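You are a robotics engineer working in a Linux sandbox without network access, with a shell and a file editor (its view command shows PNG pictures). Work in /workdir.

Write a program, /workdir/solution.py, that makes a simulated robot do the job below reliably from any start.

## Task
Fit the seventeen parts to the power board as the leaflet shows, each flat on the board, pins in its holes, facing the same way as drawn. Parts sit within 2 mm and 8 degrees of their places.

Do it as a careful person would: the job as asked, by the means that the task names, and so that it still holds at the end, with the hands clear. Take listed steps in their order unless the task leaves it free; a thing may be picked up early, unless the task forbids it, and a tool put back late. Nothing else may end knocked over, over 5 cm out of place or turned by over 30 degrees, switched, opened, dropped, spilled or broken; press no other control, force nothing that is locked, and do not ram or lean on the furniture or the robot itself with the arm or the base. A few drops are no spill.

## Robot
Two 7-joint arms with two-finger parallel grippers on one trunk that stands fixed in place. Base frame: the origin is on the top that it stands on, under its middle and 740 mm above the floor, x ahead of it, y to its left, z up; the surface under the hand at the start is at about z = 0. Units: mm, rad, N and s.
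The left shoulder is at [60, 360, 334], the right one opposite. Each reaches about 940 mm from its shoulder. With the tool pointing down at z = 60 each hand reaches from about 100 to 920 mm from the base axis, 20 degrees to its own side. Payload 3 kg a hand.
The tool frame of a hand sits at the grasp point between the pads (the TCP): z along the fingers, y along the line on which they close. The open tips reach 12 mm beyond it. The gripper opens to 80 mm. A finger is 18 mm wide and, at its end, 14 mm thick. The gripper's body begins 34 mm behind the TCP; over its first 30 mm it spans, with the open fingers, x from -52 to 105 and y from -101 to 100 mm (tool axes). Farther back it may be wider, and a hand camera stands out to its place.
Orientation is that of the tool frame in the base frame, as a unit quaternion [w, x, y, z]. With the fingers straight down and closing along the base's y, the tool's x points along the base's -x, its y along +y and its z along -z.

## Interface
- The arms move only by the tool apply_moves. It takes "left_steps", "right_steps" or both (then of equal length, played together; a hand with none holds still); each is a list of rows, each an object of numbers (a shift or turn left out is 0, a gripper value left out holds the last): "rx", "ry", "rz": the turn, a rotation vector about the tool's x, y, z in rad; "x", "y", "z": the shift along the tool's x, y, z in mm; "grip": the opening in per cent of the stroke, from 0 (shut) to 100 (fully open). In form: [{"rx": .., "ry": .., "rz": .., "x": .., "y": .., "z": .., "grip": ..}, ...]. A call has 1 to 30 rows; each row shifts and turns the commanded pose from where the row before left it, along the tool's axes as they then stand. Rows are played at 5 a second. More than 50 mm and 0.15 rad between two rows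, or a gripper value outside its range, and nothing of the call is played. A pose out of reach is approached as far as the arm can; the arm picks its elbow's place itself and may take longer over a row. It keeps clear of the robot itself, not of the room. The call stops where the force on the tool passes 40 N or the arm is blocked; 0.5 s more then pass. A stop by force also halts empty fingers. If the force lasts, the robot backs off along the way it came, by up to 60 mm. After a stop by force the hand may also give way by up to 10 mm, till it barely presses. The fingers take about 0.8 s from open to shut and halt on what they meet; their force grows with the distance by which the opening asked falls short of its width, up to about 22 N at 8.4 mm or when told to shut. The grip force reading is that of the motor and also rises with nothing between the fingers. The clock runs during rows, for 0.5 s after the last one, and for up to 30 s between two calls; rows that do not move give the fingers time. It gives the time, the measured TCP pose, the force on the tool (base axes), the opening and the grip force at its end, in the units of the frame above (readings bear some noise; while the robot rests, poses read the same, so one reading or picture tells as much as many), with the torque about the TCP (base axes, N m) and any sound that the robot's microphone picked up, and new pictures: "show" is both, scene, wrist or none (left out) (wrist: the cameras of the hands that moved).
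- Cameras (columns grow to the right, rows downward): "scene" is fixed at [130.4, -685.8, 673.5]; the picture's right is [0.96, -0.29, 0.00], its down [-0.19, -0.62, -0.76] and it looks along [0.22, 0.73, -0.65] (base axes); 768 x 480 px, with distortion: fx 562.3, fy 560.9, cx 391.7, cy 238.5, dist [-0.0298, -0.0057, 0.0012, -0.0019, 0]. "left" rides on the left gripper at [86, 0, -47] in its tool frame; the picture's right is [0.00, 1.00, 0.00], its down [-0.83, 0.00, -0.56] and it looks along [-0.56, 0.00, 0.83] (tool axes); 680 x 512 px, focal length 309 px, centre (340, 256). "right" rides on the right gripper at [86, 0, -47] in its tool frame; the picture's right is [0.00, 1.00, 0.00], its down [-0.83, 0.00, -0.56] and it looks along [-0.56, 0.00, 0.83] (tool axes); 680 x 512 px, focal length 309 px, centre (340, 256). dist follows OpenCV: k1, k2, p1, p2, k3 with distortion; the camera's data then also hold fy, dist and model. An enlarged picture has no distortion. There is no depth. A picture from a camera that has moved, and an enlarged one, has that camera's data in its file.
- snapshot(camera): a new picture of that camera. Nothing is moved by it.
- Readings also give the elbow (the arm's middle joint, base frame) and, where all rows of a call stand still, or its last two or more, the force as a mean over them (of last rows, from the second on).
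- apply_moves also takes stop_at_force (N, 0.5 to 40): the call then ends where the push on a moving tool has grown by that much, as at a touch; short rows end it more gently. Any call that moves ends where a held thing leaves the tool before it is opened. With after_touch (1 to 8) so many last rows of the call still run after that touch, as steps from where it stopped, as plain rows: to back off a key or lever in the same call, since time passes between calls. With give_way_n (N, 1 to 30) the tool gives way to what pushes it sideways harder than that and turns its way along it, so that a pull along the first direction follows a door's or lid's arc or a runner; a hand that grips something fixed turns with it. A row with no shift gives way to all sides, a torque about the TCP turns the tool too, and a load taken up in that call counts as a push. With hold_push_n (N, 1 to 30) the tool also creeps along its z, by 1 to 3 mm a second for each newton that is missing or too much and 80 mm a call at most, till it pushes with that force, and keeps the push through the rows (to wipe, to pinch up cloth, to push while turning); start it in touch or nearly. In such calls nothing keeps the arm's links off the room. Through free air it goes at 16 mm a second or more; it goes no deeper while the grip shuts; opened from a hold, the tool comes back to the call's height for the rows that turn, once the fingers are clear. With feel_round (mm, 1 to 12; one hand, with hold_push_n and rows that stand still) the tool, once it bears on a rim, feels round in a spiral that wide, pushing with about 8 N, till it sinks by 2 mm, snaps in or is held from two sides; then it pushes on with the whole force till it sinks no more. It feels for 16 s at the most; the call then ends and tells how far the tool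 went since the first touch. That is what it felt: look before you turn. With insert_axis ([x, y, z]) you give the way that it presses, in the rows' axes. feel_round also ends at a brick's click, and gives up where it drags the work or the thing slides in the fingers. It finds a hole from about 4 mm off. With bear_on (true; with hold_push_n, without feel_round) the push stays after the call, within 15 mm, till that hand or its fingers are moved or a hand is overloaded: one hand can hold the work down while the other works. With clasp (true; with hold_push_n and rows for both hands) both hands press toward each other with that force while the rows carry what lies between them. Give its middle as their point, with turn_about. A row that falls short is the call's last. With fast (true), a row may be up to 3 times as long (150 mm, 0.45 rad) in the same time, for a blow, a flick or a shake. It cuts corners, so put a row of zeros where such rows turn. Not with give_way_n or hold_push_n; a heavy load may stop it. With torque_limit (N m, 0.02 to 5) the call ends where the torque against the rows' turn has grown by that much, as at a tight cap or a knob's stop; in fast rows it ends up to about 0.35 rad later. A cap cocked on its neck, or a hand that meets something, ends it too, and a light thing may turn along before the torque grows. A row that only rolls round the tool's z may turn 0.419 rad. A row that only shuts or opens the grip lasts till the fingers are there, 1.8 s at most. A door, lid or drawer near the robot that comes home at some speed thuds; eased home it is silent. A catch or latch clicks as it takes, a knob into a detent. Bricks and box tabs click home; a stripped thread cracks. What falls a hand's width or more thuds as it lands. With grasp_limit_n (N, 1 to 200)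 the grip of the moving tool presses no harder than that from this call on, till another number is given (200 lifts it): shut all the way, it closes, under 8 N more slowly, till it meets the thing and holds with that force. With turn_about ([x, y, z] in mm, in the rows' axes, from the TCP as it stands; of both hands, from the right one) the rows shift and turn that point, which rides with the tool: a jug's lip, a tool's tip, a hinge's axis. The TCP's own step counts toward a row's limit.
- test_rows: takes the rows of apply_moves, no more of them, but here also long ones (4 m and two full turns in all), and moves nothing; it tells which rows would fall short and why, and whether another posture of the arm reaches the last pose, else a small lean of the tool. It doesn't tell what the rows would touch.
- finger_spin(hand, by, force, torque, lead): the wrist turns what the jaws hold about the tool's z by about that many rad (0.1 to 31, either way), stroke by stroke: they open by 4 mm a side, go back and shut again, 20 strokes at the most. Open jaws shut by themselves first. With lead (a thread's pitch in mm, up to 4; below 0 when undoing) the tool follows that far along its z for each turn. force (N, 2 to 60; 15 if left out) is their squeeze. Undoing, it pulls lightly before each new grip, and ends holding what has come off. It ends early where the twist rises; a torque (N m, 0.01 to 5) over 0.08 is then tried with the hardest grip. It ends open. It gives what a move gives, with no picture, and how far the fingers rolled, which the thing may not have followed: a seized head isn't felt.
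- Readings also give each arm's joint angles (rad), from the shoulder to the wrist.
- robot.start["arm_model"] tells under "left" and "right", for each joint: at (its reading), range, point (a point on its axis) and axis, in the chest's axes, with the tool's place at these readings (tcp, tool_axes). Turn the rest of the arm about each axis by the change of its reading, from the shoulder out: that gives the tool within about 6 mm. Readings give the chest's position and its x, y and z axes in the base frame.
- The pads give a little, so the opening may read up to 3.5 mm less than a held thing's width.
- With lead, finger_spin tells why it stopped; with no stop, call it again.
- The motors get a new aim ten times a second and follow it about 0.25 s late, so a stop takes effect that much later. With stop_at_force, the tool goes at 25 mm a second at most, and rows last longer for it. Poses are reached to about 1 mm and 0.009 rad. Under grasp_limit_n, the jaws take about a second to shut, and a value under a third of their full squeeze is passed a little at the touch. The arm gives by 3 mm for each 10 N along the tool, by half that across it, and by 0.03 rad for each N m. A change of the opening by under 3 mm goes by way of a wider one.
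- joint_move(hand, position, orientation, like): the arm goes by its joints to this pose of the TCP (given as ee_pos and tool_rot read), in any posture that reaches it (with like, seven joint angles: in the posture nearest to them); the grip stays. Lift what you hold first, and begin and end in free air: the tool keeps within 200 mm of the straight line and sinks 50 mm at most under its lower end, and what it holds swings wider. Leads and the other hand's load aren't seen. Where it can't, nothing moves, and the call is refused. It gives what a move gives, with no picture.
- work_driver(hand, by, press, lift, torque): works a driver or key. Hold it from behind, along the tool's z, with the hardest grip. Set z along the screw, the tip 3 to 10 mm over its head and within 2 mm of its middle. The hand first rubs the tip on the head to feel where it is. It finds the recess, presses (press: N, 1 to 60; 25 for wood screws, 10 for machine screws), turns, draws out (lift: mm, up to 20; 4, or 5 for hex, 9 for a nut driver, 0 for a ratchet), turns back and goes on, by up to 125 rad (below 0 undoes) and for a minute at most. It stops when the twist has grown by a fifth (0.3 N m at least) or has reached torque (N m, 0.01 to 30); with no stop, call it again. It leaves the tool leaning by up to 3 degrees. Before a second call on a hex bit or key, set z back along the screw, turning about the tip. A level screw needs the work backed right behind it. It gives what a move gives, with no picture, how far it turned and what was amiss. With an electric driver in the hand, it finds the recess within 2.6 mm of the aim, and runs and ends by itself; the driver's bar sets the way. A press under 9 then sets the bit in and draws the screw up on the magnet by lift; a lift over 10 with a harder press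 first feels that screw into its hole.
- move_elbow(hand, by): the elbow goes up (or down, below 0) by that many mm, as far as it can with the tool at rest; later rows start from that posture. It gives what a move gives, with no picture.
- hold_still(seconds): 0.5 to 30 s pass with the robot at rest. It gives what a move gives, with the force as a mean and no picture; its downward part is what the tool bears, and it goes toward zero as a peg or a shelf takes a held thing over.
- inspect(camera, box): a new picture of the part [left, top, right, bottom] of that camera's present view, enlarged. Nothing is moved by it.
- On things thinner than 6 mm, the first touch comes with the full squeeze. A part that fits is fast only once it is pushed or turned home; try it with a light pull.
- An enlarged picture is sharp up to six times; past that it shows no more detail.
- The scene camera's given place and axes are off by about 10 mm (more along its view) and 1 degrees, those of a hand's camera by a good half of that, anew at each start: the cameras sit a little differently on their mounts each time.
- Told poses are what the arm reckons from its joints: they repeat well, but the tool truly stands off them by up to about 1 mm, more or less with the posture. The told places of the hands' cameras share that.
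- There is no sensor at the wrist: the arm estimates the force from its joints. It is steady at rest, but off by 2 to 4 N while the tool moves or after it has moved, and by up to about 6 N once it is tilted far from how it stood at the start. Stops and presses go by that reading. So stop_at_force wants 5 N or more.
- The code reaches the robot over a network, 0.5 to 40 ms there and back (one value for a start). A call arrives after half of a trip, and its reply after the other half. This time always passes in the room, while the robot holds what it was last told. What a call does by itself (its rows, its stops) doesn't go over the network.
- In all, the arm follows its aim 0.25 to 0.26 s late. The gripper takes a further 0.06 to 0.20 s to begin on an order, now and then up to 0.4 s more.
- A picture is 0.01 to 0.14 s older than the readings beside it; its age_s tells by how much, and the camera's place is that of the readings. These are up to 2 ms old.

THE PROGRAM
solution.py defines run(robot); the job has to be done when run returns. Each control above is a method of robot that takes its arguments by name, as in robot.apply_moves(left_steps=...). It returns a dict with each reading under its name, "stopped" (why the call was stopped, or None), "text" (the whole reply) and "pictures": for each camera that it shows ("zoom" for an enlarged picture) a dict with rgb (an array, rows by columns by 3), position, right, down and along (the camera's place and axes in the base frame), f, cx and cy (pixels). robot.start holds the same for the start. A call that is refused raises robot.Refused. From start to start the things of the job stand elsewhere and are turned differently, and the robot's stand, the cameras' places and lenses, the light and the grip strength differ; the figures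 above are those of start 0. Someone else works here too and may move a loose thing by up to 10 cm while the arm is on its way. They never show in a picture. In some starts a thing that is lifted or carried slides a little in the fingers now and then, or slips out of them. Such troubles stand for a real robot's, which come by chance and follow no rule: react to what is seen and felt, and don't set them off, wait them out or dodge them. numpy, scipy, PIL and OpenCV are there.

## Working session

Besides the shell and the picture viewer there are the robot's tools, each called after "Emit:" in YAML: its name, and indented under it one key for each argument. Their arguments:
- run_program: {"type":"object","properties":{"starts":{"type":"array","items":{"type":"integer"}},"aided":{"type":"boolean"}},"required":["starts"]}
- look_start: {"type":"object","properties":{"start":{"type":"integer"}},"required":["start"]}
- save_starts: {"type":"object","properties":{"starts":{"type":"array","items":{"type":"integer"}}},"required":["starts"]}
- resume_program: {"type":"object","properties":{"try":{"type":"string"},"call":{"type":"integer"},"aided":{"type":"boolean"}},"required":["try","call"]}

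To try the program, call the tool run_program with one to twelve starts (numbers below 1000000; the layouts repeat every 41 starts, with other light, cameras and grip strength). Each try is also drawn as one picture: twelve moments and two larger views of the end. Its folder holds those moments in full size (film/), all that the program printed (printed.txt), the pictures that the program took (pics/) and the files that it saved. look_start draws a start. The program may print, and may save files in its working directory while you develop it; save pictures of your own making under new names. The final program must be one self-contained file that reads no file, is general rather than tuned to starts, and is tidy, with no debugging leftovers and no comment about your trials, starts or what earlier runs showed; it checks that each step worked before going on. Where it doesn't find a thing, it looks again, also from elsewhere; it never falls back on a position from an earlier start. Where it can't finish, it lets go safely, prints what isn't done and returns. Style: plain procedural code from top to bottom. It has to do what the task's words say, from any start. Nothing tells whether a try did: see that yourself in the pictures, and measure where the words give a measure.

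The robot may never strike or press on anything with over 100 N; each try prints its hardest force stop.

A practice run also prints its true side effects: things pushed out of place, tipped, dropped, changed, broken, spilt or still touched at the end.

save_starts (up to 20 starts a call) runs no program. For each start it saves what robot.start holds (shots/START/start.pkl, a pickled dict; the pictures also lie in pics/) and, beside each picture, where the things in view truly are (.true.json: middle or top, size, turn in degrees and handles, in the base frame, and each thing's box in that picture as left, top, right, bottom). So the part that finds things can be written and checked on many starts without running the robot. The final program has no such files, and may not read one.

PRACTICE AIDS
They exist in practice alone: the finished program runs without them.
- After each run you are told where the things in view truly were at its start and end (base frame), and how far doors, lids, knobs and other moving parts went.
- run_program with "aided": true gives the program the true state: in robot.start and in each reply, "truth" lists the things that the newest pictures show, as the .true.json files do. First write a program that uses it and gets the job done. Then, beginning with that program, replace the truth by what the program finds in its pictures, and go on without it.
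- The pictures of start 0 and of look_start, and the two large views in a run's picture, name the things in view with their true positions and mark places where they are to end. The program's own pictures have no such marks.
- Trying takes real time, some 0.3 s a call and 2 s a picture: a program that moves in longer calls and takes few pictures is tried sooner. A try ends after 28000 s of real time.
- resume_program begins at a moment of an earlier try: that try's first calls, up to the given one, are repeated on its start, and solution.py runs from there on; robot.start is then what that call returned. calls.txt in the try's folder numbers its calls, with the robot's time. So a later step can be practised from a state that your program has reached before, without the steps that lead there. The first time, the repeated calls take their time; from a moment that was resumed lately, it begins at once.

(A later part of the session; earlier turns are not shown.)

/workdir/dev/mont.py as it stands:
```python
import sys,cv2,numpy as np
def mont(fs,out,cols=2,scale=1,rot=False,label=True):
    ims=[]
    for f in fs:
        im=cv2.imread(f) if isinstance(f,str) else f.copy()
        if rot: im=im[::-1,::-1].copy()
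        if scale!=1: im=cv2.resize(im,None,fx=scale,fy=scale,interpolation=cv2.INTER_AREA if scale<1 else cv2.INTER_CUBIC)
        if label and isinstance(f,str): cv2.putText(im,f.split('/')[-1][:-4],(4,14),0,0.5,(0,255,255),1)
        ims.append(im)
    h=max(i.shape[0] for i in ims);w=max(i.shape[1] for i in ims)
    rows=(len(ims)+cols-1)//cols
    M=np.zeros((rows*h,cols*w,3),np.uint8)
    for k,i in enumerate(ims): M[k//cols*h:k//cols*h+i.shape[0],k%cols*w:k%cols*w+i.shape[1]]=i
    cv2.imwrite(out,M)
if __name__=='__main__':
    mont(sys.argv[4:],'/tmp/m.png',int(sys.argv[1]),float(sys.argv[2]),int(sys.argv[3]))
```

Emit:
run_program:
  starts: [0,1,2,3,4,5,6,7,8,9,10,11]
  aided: true

```text
start 0: the program ran to its end; ended at 25 s after 17 calls; force stops 0; side effects: none; picture: runs/008_start0/film.png
truly, at the start (base frame, mm): heat sink middle [253.0, 431.0, 16.0], turned 28.0 degrees; heat sink middle [474.0, 347.0, 7.0], turned 95.0 degrees; transformer middle [321.0, 476.0, 18.0], turned -9.0 degrees; striped relay middle [221.0, 307.0, 10.0], turned -38.0 degrees; striped relay middle [201.0, 382.0, 11.0], turned -106.0 degrees; striped relay middle [173.0, 234.0, 11.0], turned -25.0 degrees; terminal block middle [359.0, 227.0, 7.0], turned 32.0 degrees; terminal block middle [201.0, 418.0, 7.0], turned 86.0 degrees; terminal block middle [233.0, 236.0, 7.0], turned -13.0 degrees; can capacitor middle [171.0, -71.0, 11.0], turned -46.0 degrees; can capacitor middle [353.0, -247.0, 32.0], turned -155.0 degrees; ring choke middle [368.0, -327.0, 15.0], turned 51.0 degrees; film capacitor middle [217.0, -90.0, 6.0], turned 90.0 degrees; film capacitor middle [221.0, 75.0, 6.0], turned 116.0 degrees; round buzzer middle [419.0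, -212.0, 8.0], turned -76.0 degrees; wide white socket middle [225.0, 147.0, 10.0], turned 64.0 degrees
truly, at the end (base frame, mm): heat sink middle [253.0, 431.0, 16.0], turned 28.0 degrees; heat sink middle [474.0, 347.0, 7.0], turned 95.0 degrees; transformer middle [321.0, 476.0, 18.0], turned -9.0 degrees; striped relay middle [221.0, 307.0, 10.0], turned -38.0 degrees; striped relay middle [201.0, 382.0, 11.0], turned -106.0 degrees; striped relay middle [173.0, 234.0, 11.0], turned -25.0 degrees; terminal block middle [359.0, 227.0, 7.0], turned 32.0 degrees; terminal block middle [201.0, 418.0, 7.0], turned 86.0 degrees; terminal block middle [233.0, 236.0, 7.0], turned -13.0 degrees; can capacitor middle [171.0, -71.0, 11.0], turned -46.0 degrees; can capacitor middle [353.0, -247.0, 32.0], turned -155.0 degrees; ring choke middle [368.0, -327.0, 15.0], turned 51.0 degrees; film capacitor middle [217.0, -90.0, 6.0], turned 90.0 degrees; film capacitor middle [221.0, 75.0, 6.0], turned 116.0 degrees; round buzzer middle [419.0, -212.0, 8.0], turned -76.0 degrees; wide white socket middle [225.0, 147.0, 10.0], turned 64.0 degrees
[True, True]
left 30 [[ 0.9 -0.3 -0.1  2.2  0.2  1.4  0.8]] [0.9] 0.018 True [ 0.8 -0.3 -0.   2.2  0.2  1.4  0.8] 12.5
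left -120 [[0.9 0.1 0.1 1.8 0.2 1.4 0.9]] [0.3] 0.023 True [0.9 0.1 0.1 1.8 0.2 1.4 0.9] 14.0
right -90 [[ 0.8 -0.4 -0.1  2.3  0.1  1.4  0.7]] [0.8] 0.017 True [ 0.8 -0.4 -0.1  2.3  0.1  1.4  0.7] 22.5
right -630 [[ 0.4 -0.7 -0.8  2.3 -0.6  1.6 -0.2]] [0.8] 0.009 True [ 0.3 -0.7 -0.8  2.3 -0.5  1.6 -0.3] 25.4

start 1: the program ran to its end; ended at 24 s after 17 calls; force stops 0; side effects: none; picture: runs/008_start1/film.png
truly, at the start (base frame, mm): heat sink middle [304.0, 472.0, 7.0], turned -177.0 degrees; heat sink middle [146.0, 67.0, 7.0], turned 51.0 degrees; transformer middle [248.0, 441.0, 18.0], turned 84.0 degrees; striped relay middle [361.0, 231.0, 11.0], turned -137.0 degrees; striped relay middle [187.0, 230.0, 8.0], turned -103.0 degrees; striped relay middle [361.0, 331.0, 11.0], turned -114.0 degrees; terminal block middle [152.0, 191.0, 7.0], turned -95.0 degrees; terminal block middle [376.0, 294.0, 11.0], turned -69.0 degrees; can capacitor middle [149.0, -253.0, 11.0], turned -114.0 degrees; can capacitor middle [378.0, -98.0, 11.0], turned 94.0 degrees; ring choke middle [387.0, -223.0, 15.0], turned -61.0 degrees; film capacitor middle [285.0, -332.0, 6.0], turned -118.0 degrees; film capacitor middle [121.0, -10.0, 6.0], turned 64.0 degrees; round buzzer middle [150.0, -212.0, 8.0], turned -110.0 degrees; wide white socket middle [387.0, 35.0, 9.0], turned 47.0 degrees; small red socket middle [158.0, -69.0, 5.0], turned -107.0 degrees
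truly, at the end (base frame, mm): heat sink middle [304.0, 472.0, 7.0], turned -177.0 degrees; heat sink middle [146.0, 67.0, 7.0], turned 51.0 degrees; striped relay middle [361.0, 231.0, 11.0], turned -137.0 degrees; striped relay middle [187.0, 230.0, 8.0], turned -103.0 degrees; striped relay middle [361.0, 331.0, 11.0], turned -114.0 degrees; terminal block middle [152.0, 191.0, 7.0], turned -95.0 degrees; terminal block middle [376.0, 294.0, 11.0], turned -69.0 degrees; can capacitor middle [149.0, -253.0, 11.0], turned -114.0 degrees; can capacitor middle [378.0, -98.0, 11.0], turned 94.0 degrees; ring choke middle [387.0, -223.0, 15.0], turned -61.0 degrees; film capacitor middle [285.0, -332.0, 6.0], turned -118.0 degrees; film capacitor middle [121.0, -10.0, 6.0], turned 64.0 degrees; round buzzer middle [150.0, -212.0, 8.0], turned -110.0 degrees; wide white socket middle [387.0, 35.0, 9.0], turned 47.0 degrees; small red socket middle [158.0, -69.0, 5.0], turned -107.0 degrees
[True, True]
left 30 [[ 0.9 -0.3 -0.1  2.2  0.2  1.4  0.8]] [0.9] 0.024 True [ 0.8 -0.3 -0.   2.2  0.2  1.4  0.8] 12.5
left -120 [[0.9 0.1 0.1 1.8 0.2 1.4 0.9]] [0.3] 0.016 True [0.9 0.1 0.1 1.8 0.2 1.4 0.9] 13.9
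right -90 [[ 0.8 -0.4 -0.1  2.3  0.1  1.4  0.7]] [0.8] 0.007 True [ 0.8 -0.4 -0.1  2.3  0.1  1.4  0.7] 22.0
right -630 [[ 0.4 -0.7 -0.8  2.3 -0.6  1.6 -0.2]] [0.8] 0.007 True [ 0.3 -0.7 -0.8  2.3 -0.5  1.6 -0.3] 24.3

start 2: the program ran to its end; ended at 25 s after 17 calls; force stops 0; side effects: none; picture: runs/008_start2/film.png
truly, at the start (base frame, mm): heat sink middle [196.0, 239.0, 7.0], turned -46.0 degrees; heat sink middle [434.0, 357.0, 7.0], turned 16.0 degrees; transformer middle [371.0, 522.0, 18.0], turned 64.0 degrees; striped relay middle [312.0, 277.0, 8.0], turned 85.0 degrees; striped relay middle [415.0, 485.0, 11.0], turned 6.0 degrees; striped relay middle [405.0, 298.0, 11.0], turned -4.0 degrees; terminal block middle [220.0, 139.0, 7.0], turned -41.0 degrees; terminal block middle [198.0, 439.0, 7.0], turned -72.0 degrees; terminal block middle [240.0, 290.0, 9.0], turned -175.0 degrees; can capacitor middle [290.0, -239.0, 11.0], turned -6.0 degrees; can capacitor middle [212.0, -190.0, 11.0], turned -166.0 degrees; ring choke middle [208.0, 51.0, 15.0], turned 122.0 degrees; film capacitor middle [248.0, -35.0, 13.0], turned -25.0 degrees; film capacitor middle [413.0, 107.0, 6.0], turned 67.0 degrees; round buzzer middle [436.0, -128.0, 8.0], turned -3.0 degrees; wide white socket middle [366.0, -243.0, 5.0], turned -16.0 degrees
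truly, at the end (base frame, mm): heat sink middle [196.0, 239.0, 7.0], turned -46.0 degrees; heat sink middle [434.0, 357.0, 7.0], turned 16.0 degrees; transformer middle [371.0, 522.0, 18.0], turned 64.0 degrees; striped relay middle [312.0, 277.0, 8.0], turned 85.0 degrees; striped relay middle [415.0, 485.0, 11.0], turned 6.0 degrees; striped relay middle [405.0, 298.0, 11.0], turned -4.0 degrees; terminal block middle [220.0, 139.0, 7.0], turned -41.0 degrees; terminal block middle [198.0, 439.0, 7.0], turned -72.0 degrees; terminal block middle [240.0, 290.0, 9.0], turned -175.0 degrees; can capacitor middle [290.0, -239.0, 11.0], turned -6.0 degrees; can capacitor middle [212.0, -190.0, 11.0], turned -166.0 degrees; ring choke middle [208.0, 51.0, 15.0], turned 122.0 degrees; film capacitor middle [248.0, -35.0, 13.0], turned -25.0 degrees; film capacitor middle [413.0, 107.0, 6.0], turned 67.0 degrees; round buzzer middle [436.0, -128.0, 8.0], turned -3.0 degrees; wide white socket middle [366.0, -243.0, 5.0], turned -16.0 degrees
[True, True]
left 30 [[ 0.9 -0.3 -0.1  2.2  0.2  1.4  0.8]] [0.9] 0.015 True [ 0.8 -0.3 -0.   2.2  0.2  1.4  0.8] 13.2
left -120 [[0.9 0.1 0.1 1.8 0.2 1.4 0.9]] [0.3] 0.026 True [0.9 0.1 0.1 1.8 0.2 1.4 1. ] 14.9
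right -90 [[ 0.8 -0.4 -0.1  2.3  0.1  1.4  0.7]] [0.8] 0.007 True [ 0.8 -0.4 -0.1  2.3  0.1  1.4  0.7] 22.9
right -630 [[ 0.4 -0.7 -0.8  2.3 -0.6  1.6 -0.2]] [0.8] 0.014 True [ 0.3 -0.7 -0.8  2.3 -0.5  1.6 -0.3] 25.1

start 3: the program ran to its end; ended at 25 s after 17 calls; force stops 0; side effects: none; picture: runs/008_start3/film.png
truly, at the start (base frame, mm): heat sink middle [315.0, 279.0, 25.0], turned 58.0 degrees; heat sink middle [241.0, 362.0, 7.0], turned 119.0 degrees; transformer middle [308.0, 360.0, 18.0], turned 3.0 degrees; striped relay middle [171.0, 249.0, 11.0], turned 115.0 degrees; striped relay middle [418.0, -72.0, 11.0], turned -1.0 degrees; striped relay middle [365.0, 361.0, 11.0], turned 150.0 degrees; terminal block middle [434.0, 42.0, 7.0], turned -53.0 degrees; terminal block middle [210.0, -6.0, 7.0], turned -162.0 degrees; terminal block middle [180.0, 74.0, 7.0], turned -85.0 degrees; can capacitor middle [278.0, -199.0, 11.0], turned 0.0 degrees; can capacitor middle [163.0, -282.0, 11.0], turned -37.0 degrees; ring choke middle [211.0, -174.0, 15.0], turned 150.0 degrees; film capacitor middle [216.0, -303.0, 6.0], turned 19.0 degrees; film capacitor middle [262.0, -418.0, 6.0], turned 176.0 degrees; round buzzer middle [191.0, -216.0, 8.0], turned 122.0 degrees; wide white socket middle [227.0, -76.0, 9.0], turned -106.0 degrees
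truly, at the end (base frame, mm): heat sink middle [315.0, 279.0, 25.0], turned 58.0 degrees; heat sink middle [241.0, 362.0, 7.0], turned 119.0 degrees; transformer middle [308.0, 360.0, 18.0], turned 3.0 degrees; striped relay middle [171.0, 249.0, 11.0], turned 115.0 degrees; striped relay middle [418.0, -72.0, 11.0], turned -1.0 degrees; striped relay middle [365.0, 361.0, 11.0], turned 150.0 degrees; terminal block middle [434.0, 42.0, 7.0], turned -53.0 degrees; terminal block middle [210.0, -6.0, 7.0], turned -162.0 degrees; terminal block middle [180.0, 74.0, 7.0], turned -85.0 degrees; can capacitor middle [278.0, -199.0, 11.0], turned 0.0 degrees; can capacitor middle [163.0, -282.0, 11.0], turned -37.0 degrees; ring choke middle [211.0, -174.0, 15.0], turned 150.0 degrees; film capacitor middle [216.0, -303.0, 6.0], turned 19.0 degrees; film capacitor middle [262.0, -418.0, 6.0], turned 176.0 degrees; round buzzer middle [191.0, -216.0, 8.0], turned 122.0 degrees; wide white socket middle [227.0, -76.0, 9.0], turned -106.0 degrees
[True, True]
left 30 [[ 0.9 -0.3 -0.1  2.2  0.2  1.4  0.8]] [0.9] 0.01 True [ 0.8 -0.3 -0.   2.2  0.2  1.4  0.8] 13.1
left -120 [[0.9 0.1 0.1 1.8 0.2 1.4 0.9]] [0.3] 0.007 True [0.9 0.  0.1 1.8 0.2 1.4 0.9] 15.3
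right -90 [[ 0.8 -0.4 -0.1  2.3  0.1  1.4  0.7]] [0.8] 0.018 True [ 0.8 -0.4 -0.1  2.3  0.1  1.4  0.7] 23.3
right -630 [[ 0.4 -0.7 -0.8  2.3 -0.6  1.6 -0.2]] [0.8] 0.006 True [ 0.3 -0.7 -0.8  2.3 -0.5  1.6 -0.3] 25.4

start 4: the program ran to its end; ended at 24 s after 17 calls; force stops 0; side effects: none; picture: runs/008_start4/film.png
truly, at the start (base frame, mm): heat sink middle [98.0, 132.0, 7.0], turned 145.0 degrees; heat sink middle [282.0, 71.0, 21.0], turned -17.0 degrees; transformer middle [83.0, -31.0, 18.0], turned -56.0 degrees; striped relay middle [316.0, -7.0, 11.0], turned -71.0 degrees; striped relay middle [327.0, 108.0, 11.0], turned 165.0 degrees; terminal block middle [358.0, 184.0, 7.0], turned -72.0 degrees; terminal block middle [305.0, 158.0, 9.0], turned 75.0 degrees; terminal block middle [128.0, 84.0, 7.0], turned 162.0 degrees; can capacitor middle [106.0, -173.0, 11.0], turned -89.0 degrees; can capacitor middle [335.0, -268.0, 11.0], turned 57.0 degrees; ring choke middle [217.0, -445.0, 15.0], turned -37.0 degrees; film capacitor middle [330.0, -430.0, 6.0], turned -161.0 degrees; film capacitor middle [321.0, -70.0, 6.0], turned 167.0 degrees; round buzzer middle [327.0, -136.0, 8.0], turned 21.0 degrees; wide white socket middle [93.0, -225.0, 9.0], turned -76.0 degrees; small red socket middle [180.0, -237.0, 9.0], turned -37.0 degrees
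truly, at the end (base frame, mm): heat sink middle [98.0, 132.0, 7.0], turned 145.0 degrees; heat sink middle [282.0, 71.0, 21.0], turned -17.0 degrees; transformer middle [83.0, -31.0, 18.0], turned -56.0 degrees; striped relay middle [316.0, -7.0, 11.0], turned -71.0 degrees; striped relay middle [354.0, 274.0, 11.0], turned 152.0 degrees; striped relay middle [327.0, 108.0, 11.0], turned 165.0 degrees; terminal block middle [358.0, 184.0, 7.0], turned -72.0 degrees; terminal block middle [305.0, 158.0, 9.0], turned 75.0 degrees; terminal block middle [128.0, 84.0, 7.0], turned 162.0 degrees; can capacitor middle [106.0, -173.0, 11.0], turned -89.0 degrees; can capacitor middle [335.0, -268.0, 11.0], turned 57.0 degrees; ring choke middle [217.0, -445.0, 15.0], turned -37.0 degrees; film capacitor middle [330.0, -430.0, 6.0], turned -161.0 degrees; film capacitor middle [321.0, -70.0, 6.0], turned 167.0 degrees; round buzzer middle [327.0, -136.0, 8.0], turned 21.0 degrees; wide white socket middle [93.0, -225.0, 9.0], turned -76.0 degrees
[True, True]
left 30 [[ 0.9 -0.3 -0.1  2.2  0.2  1.4  0.8]] [0.9] 0.014 True [ 0.8 -0.3 -0.   2.2  0.2  1.4  0.8] 12.4
left -120 [[0.9 0.1 0.1 1.8 0.2 1.4 0.9]] [0.3] 0.027 True [0.9 0.1 0.1 1.8 0.2 1.4 0.9] 14.0
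right -90 [[ 0.8 -0.4 -0.1  2.3  0.1  1.4  0.7]] [0.8] 0.007 True [ 0.8 -0.4 -0.1  2.3  0.1  1.4  0.7] 21.3
right -630 [[ 0.4 -0.7 -0.8  2.3 -0.6  1.6 -0.2]] [0.8] 0.011 True [ 0.3 -0.7 -0.8  2.3 -0.5  1.6 -0.3] 23.6

start 5: the program ran to its end; ended at 27 s after 17 calls; force stops 0; side effects: none; picture: runs/008_start5/film.png
truly, at the start (base frame, mm): heat sink middle [221.0, 304.0, 15.0], turned -175.0 degrees; heat sink middle [397.0, 428.0, 7.0], turned 110.0 degrees; transformer middle [269.0, 405.0, 18.0], turned -167.0 degrees; striped relay middle [197.0, 233.0, 11.0], turned -116.0 degrees; striped relay middle [430.0, 371.0, 11.0], turned -30.0 degrees; striped relay middle [213.0, 377.0, 11.0], turned 20.0 degrees; terminal block middle [313.0, 178.0, 7.0], turned -178.0 degrees; terminal block middle [422.0, 270.0, 7.0], turned -110.0 degrees; terminal block middle [443.0, 185.0, 7.0], turned -85.0 degrees; can capacitor middle [434.0, -302.0, 11.0], turned 92.0 degrees; ring choke middle [460.0, -217.0, 15.0], turned 161.0 degrees; film capacitor middle [418.0, -90.0, 6.0], turned 23.0 degrees; film capacitor middle [183.0, 31.0, 6.0], turned -126.0 degrees; round buzzer middle [444.0, -266.0, 8.0], turned -124.0 degrees; wide white socket middle [348.0, -374.0, 9.0], turned 88.0 degrees; small red socket middle [199.0, -86.0, 9.0], turned 0.0 degrees
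truly, at the end (base frame, mm): heat sink middle [221.0, 304.0, 15.0], turned -175.0 degrees; heat sink middle [397.0, 428.0, 7.0], turned 110.0 degrees; transformer middle [269.0, 405.0, 18.0], turned -167.0 degrees; striped relay middle [197.0, 233.0, 11.0], turned -116.0 degrees; striped relay middle [430.0, 371.0, 11.0], turned -30.0 degrees; striped relay middle [213.0, 377.0, 11.0], turned 20.0 degrees; terminal block middle [313.0, 178.0, 7.0], turned -178.0 degrees; terminal block middle [422.0, 270.0, 7.0], turned -110.0 degrees; terminal block middle [443.0, 185.0, 7.0], turned -85.0 degrees; can capacitor middle [196.0, -150.0, 11.0], turned -39.0 degrees; can capacitor middle [434.0, -302.0, 11.0], turned 92.0 degrees; ring choke middle [460.0, -217.0, 15.0], turned 161.0 degrees; film capacitor middle [418.0, -90.0, 6.0], turned 23.0 degrees; film capacitor middle [183.0, 31.0, 6.0], turned -126.0 degrees; round buzzer middle [444.0, -266.0, 8.0], turned -124.0 degrees; wide white socket middle [348.0, -374.0, 9.0], turned 88.0 degrees
[True, True]
left 30 [[ 0.9 -0.3 -0.1  2.2  0.2  1.4  0.8]] [0.9] 0.016 True [ 0.8 -0.3 -0.   2.2  0.2  1.4  0.8] 13.9
left -120 [[0.9 0.1 0.1 1.8 0.2 1.4 0.9]] [0.3] 0.007 True [0.9 0.1 0.1 1.8 0.2 1.4 1. ] 15.6
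right -90 [[ 0.8 -0.4 -0.1  2.3  0.1  1.4  0.7]] [0.8] 0.007 True [ 0.8 -0.4 -0.1  2.3  0.1  1.4  0.7] 24.3
right -630 [[ 0.4 -0.7 -0.8  2.3 -0.6  1.6 -0.2]] [0.8] 0.007 True [ 0.3 -0.7 -0.8  2.3 -0.5  1.6 -0.3] 27.2

start 6: the program ran to its end; ended at 25 s after 17 calls; force stops 0; side effects: none; picture: runs/008_start6/film.png
truly, at the start (base frame, mm): heat sink middle [438.0, 345.0, 16.0], turned -70.0 degrees; heat sink middle [195.0, 387.0, 7.0], turned -85.0 degrees; transformer middle [180.0, 69.0, 18.0], turned -40.0 degrees; striped relay middle [184.0, 264.0, 11.0], turned 85.0 degrees; striped relay middle [216.0, 256.0, 8.0], turned 29.0 degrees; striped relay middle [183.0, 137.0, 11.0], turned -41.0 degrees; terminal block middle [373.0, 178.0, 7.0], turned 94.0 degrees; terminal block middle [209.0, 325.0, 7.0], turned 144.0 degrees; terminal block middle [471.0, 292.0, 7.0], turned -64.0 degrees; can capacitor middle [435.0, -296.0, 11.0], turned 89.0 degrees; can capacitor middle [441.0, -159.0, 11.0], turned 93.0 degrees; ring choke middle [363.0, -173.0, 7.0], turned 179.0 degrees; film capacitor middle [213.0, -175.0, 6.0], turned -86.0 degrees; film capacitor middle [192.0, -92.0, 6.0], turned 136.0 degrees; round buzzer middle [238.0, -251.0, 8.0], turned 115.0 degrees; wide white socket middle [183.0, -144.0, 9.0], turned 149.0 degrees
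truly, at the end (base frame, mm): heat sink middle [438.0, 345.0, 16.0], turned -70.0 degrees; heat sink middle [195.0, 387.0, 7.0], turned -85.0 degrees; transformer middle [180.0, 69.0, 18.0], turned -40.0 degrees; striped relay middle [184.0, 264.0, 11.0], turned 85.0 degrees; striped relay middle [216.0, 256.0, 8.0], turned 29.0 degrees; striped relay middle [183.0, 137.0, 11.0], turned -41.0 degrees; terminal block middle [373.0, 178.0, 7.0], turned 94.0 degrees; terminal block middle [209.0, 325.0, 7.0], turned 144.0 degrees; terminal block middle [471.0, 292.0, 7.0], turned -64.0 degrees; can capacitor middle [435.0, -296.0, 11.0], turned 89.0 degrees; can capacitor middle [441.0, -159.0, 11.0], turned 93.0 degrees; ring choke middle [363.0, -173.0, 7.0], turned 179.0 degrees; film capacitor middle [213.0, -175.0, 6.0], turned -86.0 degrees; film capacitor middle [192.0, -92.0, 6.0], turned 136.0 degrees; round buzzer middle [238.0, -251.0, 8.0], turned 115.0 degrees; wide white socket middle [183.0, -144.0, 9.0], turned 149.0 degrees
[True, True]
left 30 [[ 0.9 -0.3 -0.1  2.2  0.2  1.4  0.8]] [0.9] 0.007 True [ 0.8 -0.3 -0.   2.2  0.2  1.4  0.8] 12.9
left -120 [[0.9 0.1 0.1 1.8 0.2 1.4 0.9]] [0.3] 0.012 True [0.9 0.1 0.1 1.8 0.2 1.4 1. ] 14.3
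right -90 [[ 0.8 -0.4 -0.1  2.3  0.1  1.4  0.7]] [0.8] 0.009 True [ 0.8 -0.4 -0.1  2.3  0.1  1.4  0.7] 22.2
right -630 [[ 0.4 -0.7 -0.8  2.3 -0.6  1.6 -0.2]] [0.8] 0.016 True [ 0.3 -0.7 -0.8  2.3 -0.5  1.6 -0.3] 25.0

start 7: the program ran to its end; ended at 24 s after 17 calls; force stops 0; side effects: none; picture: runs/008_start7/film.png
truly, at the start (base frame, mm): heat sink middle [435.0, 101.0, 7.0], turned 100.0 degrees; heat sink middle [199.0, 92.0, 15.0], turned -108.0 degrees; transformer middle [399.0, 418.0, 18.0], turned -144.0 degrees; striped relay middle [348.0, 431.0, 11.0], turned 1.0 degrees; striped relay middle [163.0, 227.0, 11.0], turned 173.0 degrees; striped relay middle [190.0, 19.0, 11.0], turned 67.0 degrees; terminal block middle [458.0, 310.0, 7.0], turned 156.0 degrees; terminal block middle [199.0, 148.0, 7.0], turned 68.0 degrees; terminal block middle [172.0, 81.0, 7.0], turned 162.0 degrees; can capacitor middle [163.0, -186.0, 11.0], turned 136.0 degrees; can capacitor middle [288.0, -363.0, 11.0], turned 68.0 degrees; ring choke middle [191.0, -272.0, 15.0], turned -174.0 degrees; film capacitor middle [405.0, -210.0, 6.0], turned -176.0 degrees; film capacitor middle [403.0, -161.0, 6.0], turned -40.0 degrees; round buzzer middle [366.0, -383.0, 8.0], turned 174.0 degrees; wide white socket middle [228.0, -165.0, 22.0], turned -140.0 degrees
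truly, at the end (base frame, mm): heat sink middle [435.0, 101.0, 7.0], turned 100.0 degrees; heat sink middle [199.0, 92.0, 15.0], turned -108.0 degrees; transformer middle [399.0, 418.0, 18.0], turned -144.0 degrees; striped relay middle [348.0, 431.0, 11.0], turned 1.0 degrees; striped relay middle [163.0, 227.0, 11.0], turned 173.0 degrees; striped relay middle [190.0, 19.0, 11.0], turned 67.0 degrees; terminal block middle [458.0, 310.0, 7.0], turned 156.0 degrees; terminal block middle [199.0, 148.0, 7.0], turned 68.0 degrees; terminal block middle [172.0, 81.0, 7.0], turned 162.0 degrees; can capacitor middle [163.0, -186.0, 11.0], turned 136.0 degrees; can capacitor middle [288.0, -363.0, 11.0], turned 68.0 degrees; ring choke middle [191.0, -272.0, 15.0], turned -174.0 degrees; film capacitor middle [405.0, -210.0, 6.0], turned -176.0 degrees; film capacitor middle [403.0, -161.0, 6.0], turned -40.0 degrees; round buzzer middle [366.0, -383.0, 8.0], turned 174.0 degrees; wide white socket middle [228.0, -165.0, 22.0], turned -140.0 degrees
[True, True]
left 30 [[ 0.9 -0.3 -0.1  2.2  0.2  1.4  0.8]] [0.9] 0.018 True [ 0.8 -0.3 -0.   2.2  0.2  1.4  0.8] 12.7
left -120 [[0.9 0.1 0.1 1.8 0.2 1.4 0.9]] [0.3] 0.026 True [0.9 0.1 0.1 1.8 0.2 1.4 0.9] 14.1
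right -90 [[ 0.8 -0.4 -0.1  2.3  0.1  1.4  0.7]] [0.8] 0.007 True [ 0.8 -0.4 -0.1  2.3  0.1  1.4  0.7] 22.1
right -630 [[ 0.4 -0.7 -0.8  2.3 -0.6  1.6 -0.2]] [0.8] 0.018 True [ 0.3 -0.7 -0.8  2.3 -0.5  1.6 -0.3] 24.4

start 8: the program ran to its end; ended at 26 s after 17 calls; force stops 0; side effects: none; picture: runs/008_start8/film.png
truly, at the start (base frame, mm): heat sink middle [341.0, 407.0, 7.0], turned -34.0 degrees; heat sink middle [431.0, 154.0, 7.0], turned 67.0 degrees; transformer middle [413.0, -17.0, 18.0], turned -87.0 degrees; striped relay middle [256.0, 183.0, 8.0], turned -101.0 degrees; striped relay middle [245.0, 407.0, 11.0], turned -114.0 degrees; striped relay middle [210.0, 226.0, 11.0], turned 158.0 degrees; terminal block middle [316.0, 188.0, 9.0], turned 180.0 degrees; terminal block middle [416.0, 298.0, 7.0], turned 120.0 degrees; terminal block middle [429.0, 49.0, 7.0], turned -146.0 degrees; can capacitor middle [348.0, -389.0, 11.0], turned -170.0 degrees; can capacitor middle [418.0, -220.0, 11.0], turned -115.0 degrees; ring choke middle [251.0, -356.0, 15.0], turned 55.0 degrees; film capacitor middle [189.0, -56.0, 6.0], turned 68.0 degrees; film capacitor middle [222.0, -166.0, 6.0], turned 90.0 degrees; round buzzer middle [190.0, -119.0, 8.0], turned -161.0 degrees; wide white socket middle [214.0, 37.0, 9.0], turned 148.0 degrees
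truly, at the end (base frame, mm): heat sink middle [341.0, 407.0, 7.0], turned -34.0 degrees; heat sink middle [431.0, 154.0, 7.0], turned 67.0 degrees; transformer middle [413.0, -17.0, 18.0], turned -87.0 degrees; striped relay middle [256.0, 183.0, 8.0], turned -101.0 degrees; striped relay middle [245.0, 407.0, 11.0], turned -114.0 degrees; striped relay middle [210.0, 226.0, 11.0], turned 158.0 degrees; terminal block middle [316.0, 188.0, 9.0], turned 180.0 degrees; terminal block middle [416.0, 298.0, 7.0], turned 120.0 degrees; terminal block middle [429.0, 49.0, 7.0], turned -146.0 degrees; can capacitor middle [348.0, -389.0, 11.0], turned -170.0 degrees; can capacitor middle [418.0, -220.0, 11.0], turned -115.0 degrees; ring choke middle [251.0, -356.0, 15.0], turned 55.0 degrees; film capacitor middle [189.0, -56.0, 6.0], turned 68.0 degrees; film capacitor middle [222.0, -166.0, 6.0], turned 90.0 degrees; round buzzer middle [190.0, -119.0, 8.0], turned -161.0 degrees; wide white socket middle [214.0, 37.0, 9.0], turned 148.0 degrees
[True, True]
left 30 [[ 0.9 -0.3 -0.1  2.2  0.2  1.4  0.8]] [0.9] 0.028 True [ 0.8 -0.3 -0.   2.2  0.2  1.4  0.8] 13.4
left -120 [[0.9 0.1 0.1 1.8 0.2 1.4 0.9]] [0.3] 0.017 True [0.9 0.  0.1 1.8 0.2 1.4 0.9] 15.6
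right -90 [[ 0.8 -0.4 -0.1  2.3  0.1  1.4  0.7]] [0.8] 0.02 True [ 0.8 -0.4 -0.1  2.3  0.1  1.4  0.7] 23.5
right -630 [[ 0.4 -0.7 -0.8  2.3 -0.6  1.6 -0.2]] [0.8] 0.01 True [ 0.3 -0.7 -0.8  2.3 -0.5  1.6 -0.3] 25.8

start 9: the program ran to its end; ended at 24 s after 17 calls; force stops 0; side effects: none; picture: runs/008_start9/film.png
truly, at the start (base frame, mm): heat sink middle [472.0, 193.0, 7.0], turned 125.0 degrees; heat sink middle [311.0, 275.0, 19.0], turned -150.0 degrees; transformer middle [271.0, 82.0, 18.0], turned -173.0 degrees; striped relay middle [243.0, 288.0, 11.0], turned 35.0 degrees; striped relay middle [217.0, 37.0, 11.0], turned 154.0 degrees; striped relay middle [181.0, 166.0, 11.0], turned -59.0 degrees; terminal block middle [408.0, 280.0, 7.0], turned -179.0 degrees; terminal block middle [187.0, 275.0, 7.0], turned 17.0 degrees; terminal block middle [185.0, 2.0, 7.0], turned 87.0 degrees; can capacitor middle [421.0, 18.0, 11.0], turned 91.0 degrees; can capacitor middle [215.0, -248.0, 11.0], turned 89.0 degrees; ring choke middle [210.0, -105.0, 15.0], turned 160.0 degrees; film capacitor middle [343.0, -236.0, 10.0], turned 79.0 degrees; film capacitor middle [215.0, -308.0, 6.0], turned 82.0 degrees; round buzzer middle [168.0, -254.0, 8.0], turned 95.0 degrees; wide white socket middle [395.0, -499.0, 9.0], turned -30.0 degrees
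truly, at the end (base frame, mm): heat sink middle [472.0, 193.0, 7.0], turned 125.0 degrees; heat sink middle [311.0, 275.0, 19.0], turned -150.0 degrees; transformer middle [271.0, 82.0, 18.0], turned -173.0 degrees; striped relay middle [243.0, 288.0, 11.0], turned 35.0 degrees; striped relay middle [217.0, 37.0, 11.0], turned 154.0 degrees; striped relay middle [181.0, 166.0, 11.0], turned -59.0 degrees; terminal block middle [408.0, 280.0, 7.0], turned -179.0 degrees; terminal block middle [187.0, 275.0, 7.0], turned 17.0 degrees; terminal block middle [185.0, 2.0, 7.0], turned 87.0 degrees; can capacitor middle [421.0, 18.0, 11.0], turned 91.0 degrees; can capacitor middle [215.0, -248.0, 11.0], turned 89.0 degrees; ring choke middle [210.0, -105.0, 15.0], turned 160.0 degrees; film capacitor middle [343.0, -236.0, 10.0], turned 79.0 degrees; film capacitor middle [215.0, -308.0, 6.0], turned 82.0 degrees; round buzzer middle [168.0, -254.0, 8.0], turned 95.0 degrees; wide white socket middle [395.0, -499.0, 9.0], turned -30.0 degrees
[True, True]
left 30 [[ 0.9 -0.3 -0.1  2.2  0.2  1.4  0.8]] [0.9] 0.015 True [ 0.8 -0.3 -0.   2.2  0.2  1.4  0.8] 12.8
left -120 [[0.9 0.1 0.1 1.8 0.2 1.4 0.9]] [0.3] 0.006 True [0.9 0.1 0.1 1.8 0.2 1.4 0.9] 14.2
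right -90 [[ 0.8 -0.4 -0.1  2.3  0.1  1.4  0.7]] [0.8] 0.05 True [ 0.8 -0.4 -0.1  2.3  0.1  1.4  0.7] 21.3
right -630 [[ 0.4 -0.7 -0.8  2.3 -0.6  1.6 -0.2]] [0.8] 0.011 True [ 0.3 -0.7 -0.8  2.3 -0.5  1.6 -0.3] 24.1

start 10: the program ran to its end; ended at 26 s after 17 calls; force stops 0; side effects: none; picture: runs/008_start10/film.png
truly, at the start (base frame, mm): heat sink middle [450.0, 386.0, 7.0], turned -169.0 degrees; heat sink middle [447.0, 332.0, 7.0], turned 148.0 degrees; transformer middle [175.0, 198.0, 18.0], turned -126.0 degrees; striped relay middle [313.0, 409.0, 11.0], turned 113.0 degrees; striped relay middle [375.0, 181.0, 8.0], turned -117.0 degrees; striped relay middle [223.0, 189.0, 8.0], turned 21.0 degrees; terminal block middle [220.0, 9.0, 7.0], turned 149.0 degrees; terminal block middle [195.0, 96.0, 7.0], turned 28.0 degrees; terminal block middle [414.0, 245.0, 7.0], turned 100.0 degrees; can capacitor middle [423.0, 16.0, 11.0], turned -89.0 degrees; can capacitor middle [343.0, -338.0, 16.0], turned 173.0 degrees; ring choke middle [417.0, -135.0, 15.0], turned 171.0 degrees; film capacitor middle [151.0, -159.0, 6.0], turned 32.0 degrees; film capacitor middle [181.0, -200.0, 26.0], turned 149.0 degrees; round buzzer middle [429.0, -342.0, 8.0], turned -98.0 degrees; wide white socket middle [147.0, -80.0, 9.0], turned 131.0 degrees
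truly, at the end (base frame, mm): heat sink middle [450.0, 386.0, 7.0], turned -169.0 degrees; heat sink middle [447.0, 332.0, 7.0], turned 148.0 degrees; transformer middle [175.0, 198.0, 18.0], turned -126.0 degrees; striped relay middle [313.0, 409.0, 11.0], turned 113.0 degrees; striped relay middle [375.0, 181.0, 8.0], turned -117.0 degrees; striped relay middle [223.0, 189.0, 8.0], turned 21.0 degrees; terminal block middle [220.0, 9.0, 7.0], turned 149.0 degrees; terminal block middle [195.0, 96.0, 7.0], turned 28.0 degrees; terminal block middle [414.0, 245.0, 7.0], turned 100.0 degrees; can capacitor middle [423.0, 16.0, 11.0], turned -89.0 degrees; can capacitor middle [343.0, -338.0, 16.0], turned 173.0 degrees; ring choke middle [417.0, -135.0, 15.0], turned 171.0 degrees; film capacitor middle [151.0, -159.0, 6.0], turned 32.0 degrees; film capacitor middle [181.0, -200.0, 26.0], turned 149.0 degrees; round buzzer middle [429.0, -342.0, 8.0], turned -98.0 degrees; wide white socket middle [147.0, -80.0, 9.0], turned 131.0 degrees
[True, True]
left 30 [[ 0.9 -0.3 -0.1  2.2  0.2  1.4  0.8]] [0.9] 0.016 True [ 0.8 -0.3 -0.   2.2  0.2  1.4  0.8] 13.0
left -120 [[0.9 0.1 0.1 1.8 0.2 1.4 0.9]] [0.3] 0.007 True [0.9 0.1 0.1 1.8 0.2 1.4 0.9] 14.6
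right -90 [[ 0.8 -0.4 -0.1  2.3  0.1  1.4  0.7]] [0.8] 0.009 True [ 0.8 -0.4 -0.1  2.3  0.1  1.4  0.7] 22.7
right -630 [[ 0.4 -0.7 -0.8  2.3 -0.6  1.6 -0.2]] [0.8] 0.027 True [ 0.3 -0.7 -0.8  2.3 -0.5  1.6 -0.3] 25.6

start 11: the program ran to its end; ended at 27 s after 17 calls; force stops 0; side effects: none; picture: runs/008_start11/film.png
truly, at the start (base frame, mm): heat sink middle [208.0, -232.0, 7.0], turned 42.0 degrees; heat sink middle [427.0, -130.0, 7.0], turned 28.0 degrees; transformer middle [197.0, -335.0, 18.0], turned 22.0 degrees; striped relay middle [209.0, -68.0, 11.0], turned -46.0 degrees; striped relay middle [322.0, -34.0, 24.0], turned 27.0 degrees; striped relay middle [465.0, -116.0, 11.0], turned -27.0 degrees; terminal block middle [411.0, -369.0, 7.0], turned 106.0 degrees; terminal block middle [341.0, -222.0, 7.0], turned -174.0 degrees; terminal block middle [232.0, -6.0, 7.0], turned 12.0 degrees; can capacitor middle [207.0, -522.0, 11.0], turned 61.0 degrees; can capacitor middle [167.0, -424.0, 11.0], turned -15.0 degrees; ring choke middle [176.0, -682.0, 15.0], turned -15.0 degrees; film capacitor middle [173.0, -630.0, 6.0], turned -66.0 degrees; film capacitor middle [463.0, -633.0, 6.0], turned 140.0 degrees; round buzzer middle [353.0, -756.0, 8.0], turned 117.0 degrees; wide white socket middle [393.0, -755.0, 9.0], turned 81.0 degrees
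truly, at the end (base frame, mm): heat sink middle [208.0, -232.0, 7.0], turned 42.0 degrees; heat sink middle [427.0, -130.0, 7.0], turned 28.0 degrees; transformer middle [197.0, -335.0, 18.0], turned 22.0 degrees; striped relay middle [209.0, -68.0, 11.0], turned -46.0 degrees; striped relay middle [322.0, -34.0, 24.0], turned 27.0 degrees; striped relay middle [465.0, -116.0, 11.0], turned -27.0 degrees; terminal block middle [411.0, -369.0, 7.0], turned 106.0 degrees; terminal block middle [341.0, -222.0, 7.0], turned -174.0 degrees; terminal block middle [232.0, -6.0, 7.0], turned 12.0 degrees; can capacitor middle [207.0, -522.0, 11.0], turned 61.0 degrees; can capacitor middle [167.0, -424.0, 11.0], turned -15.0 degrees; ring choke middle [176.0, -682.0, 15.0], turned -15.0 degrees; film capacitor middle [173.0, -630.0, 6.0], turned -66.0 degrees; film capacitor middle [463.0, -633.0, 6.0], turned 140.0 degrees; round buzzer middle [353.0, -756.0, 8.0], turned 117.0 degrees; wide white socket middle [393.0, -755.0, 9.0], turned 81.0 degrees
[True, True]
left 30 [[ 0.9 -0.3 -0.1  2.2  0.2  1.4  0.8]] [0.9] 0.009 True [ 0.8 -0.3 -0.   2.2  0.2  1.4  0.8] 13.5
left -120 [[0.9 0.1 0.1 1.8 0.2 1.4 0.9]] [0.3] 0.04 True [0.9 0.1 0.1 1.8 0.2 1.4 0.9] 15.2
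right -90 [[ 0.8 -0.4 -0.1  2.3  0.1  1.4  0.7]] [0.8] 0.015 True [ 0.8 -0.4 -0.1  2.3  0.1  1.4  0.7] 23.9
right -630 [[ 0.4 -0.7 -0.8  2.3 -0.6  1.6 -0.2]] [0.8] 0.016 True [ 0.3 -0.7 -0.8  2.3 -0.5  1.6 -0.3] 26.8
```

```bash
cd /workdir; python3 dev/mont.py 3 0.7 1 runs/008_start0/v001_wide.png runs/008_start0/v003_wide.png runs/008_start4/v002_wide.png runs/008_start11/v003_wide.png runs/008_start11/v004_wide.png runs/008_start9/v001_wide.png runs/008_start1/v001_wide.png runs/008_start6/v003_wide.png runs/008_start10/v001_wide.png
```

```text
(no output)
```

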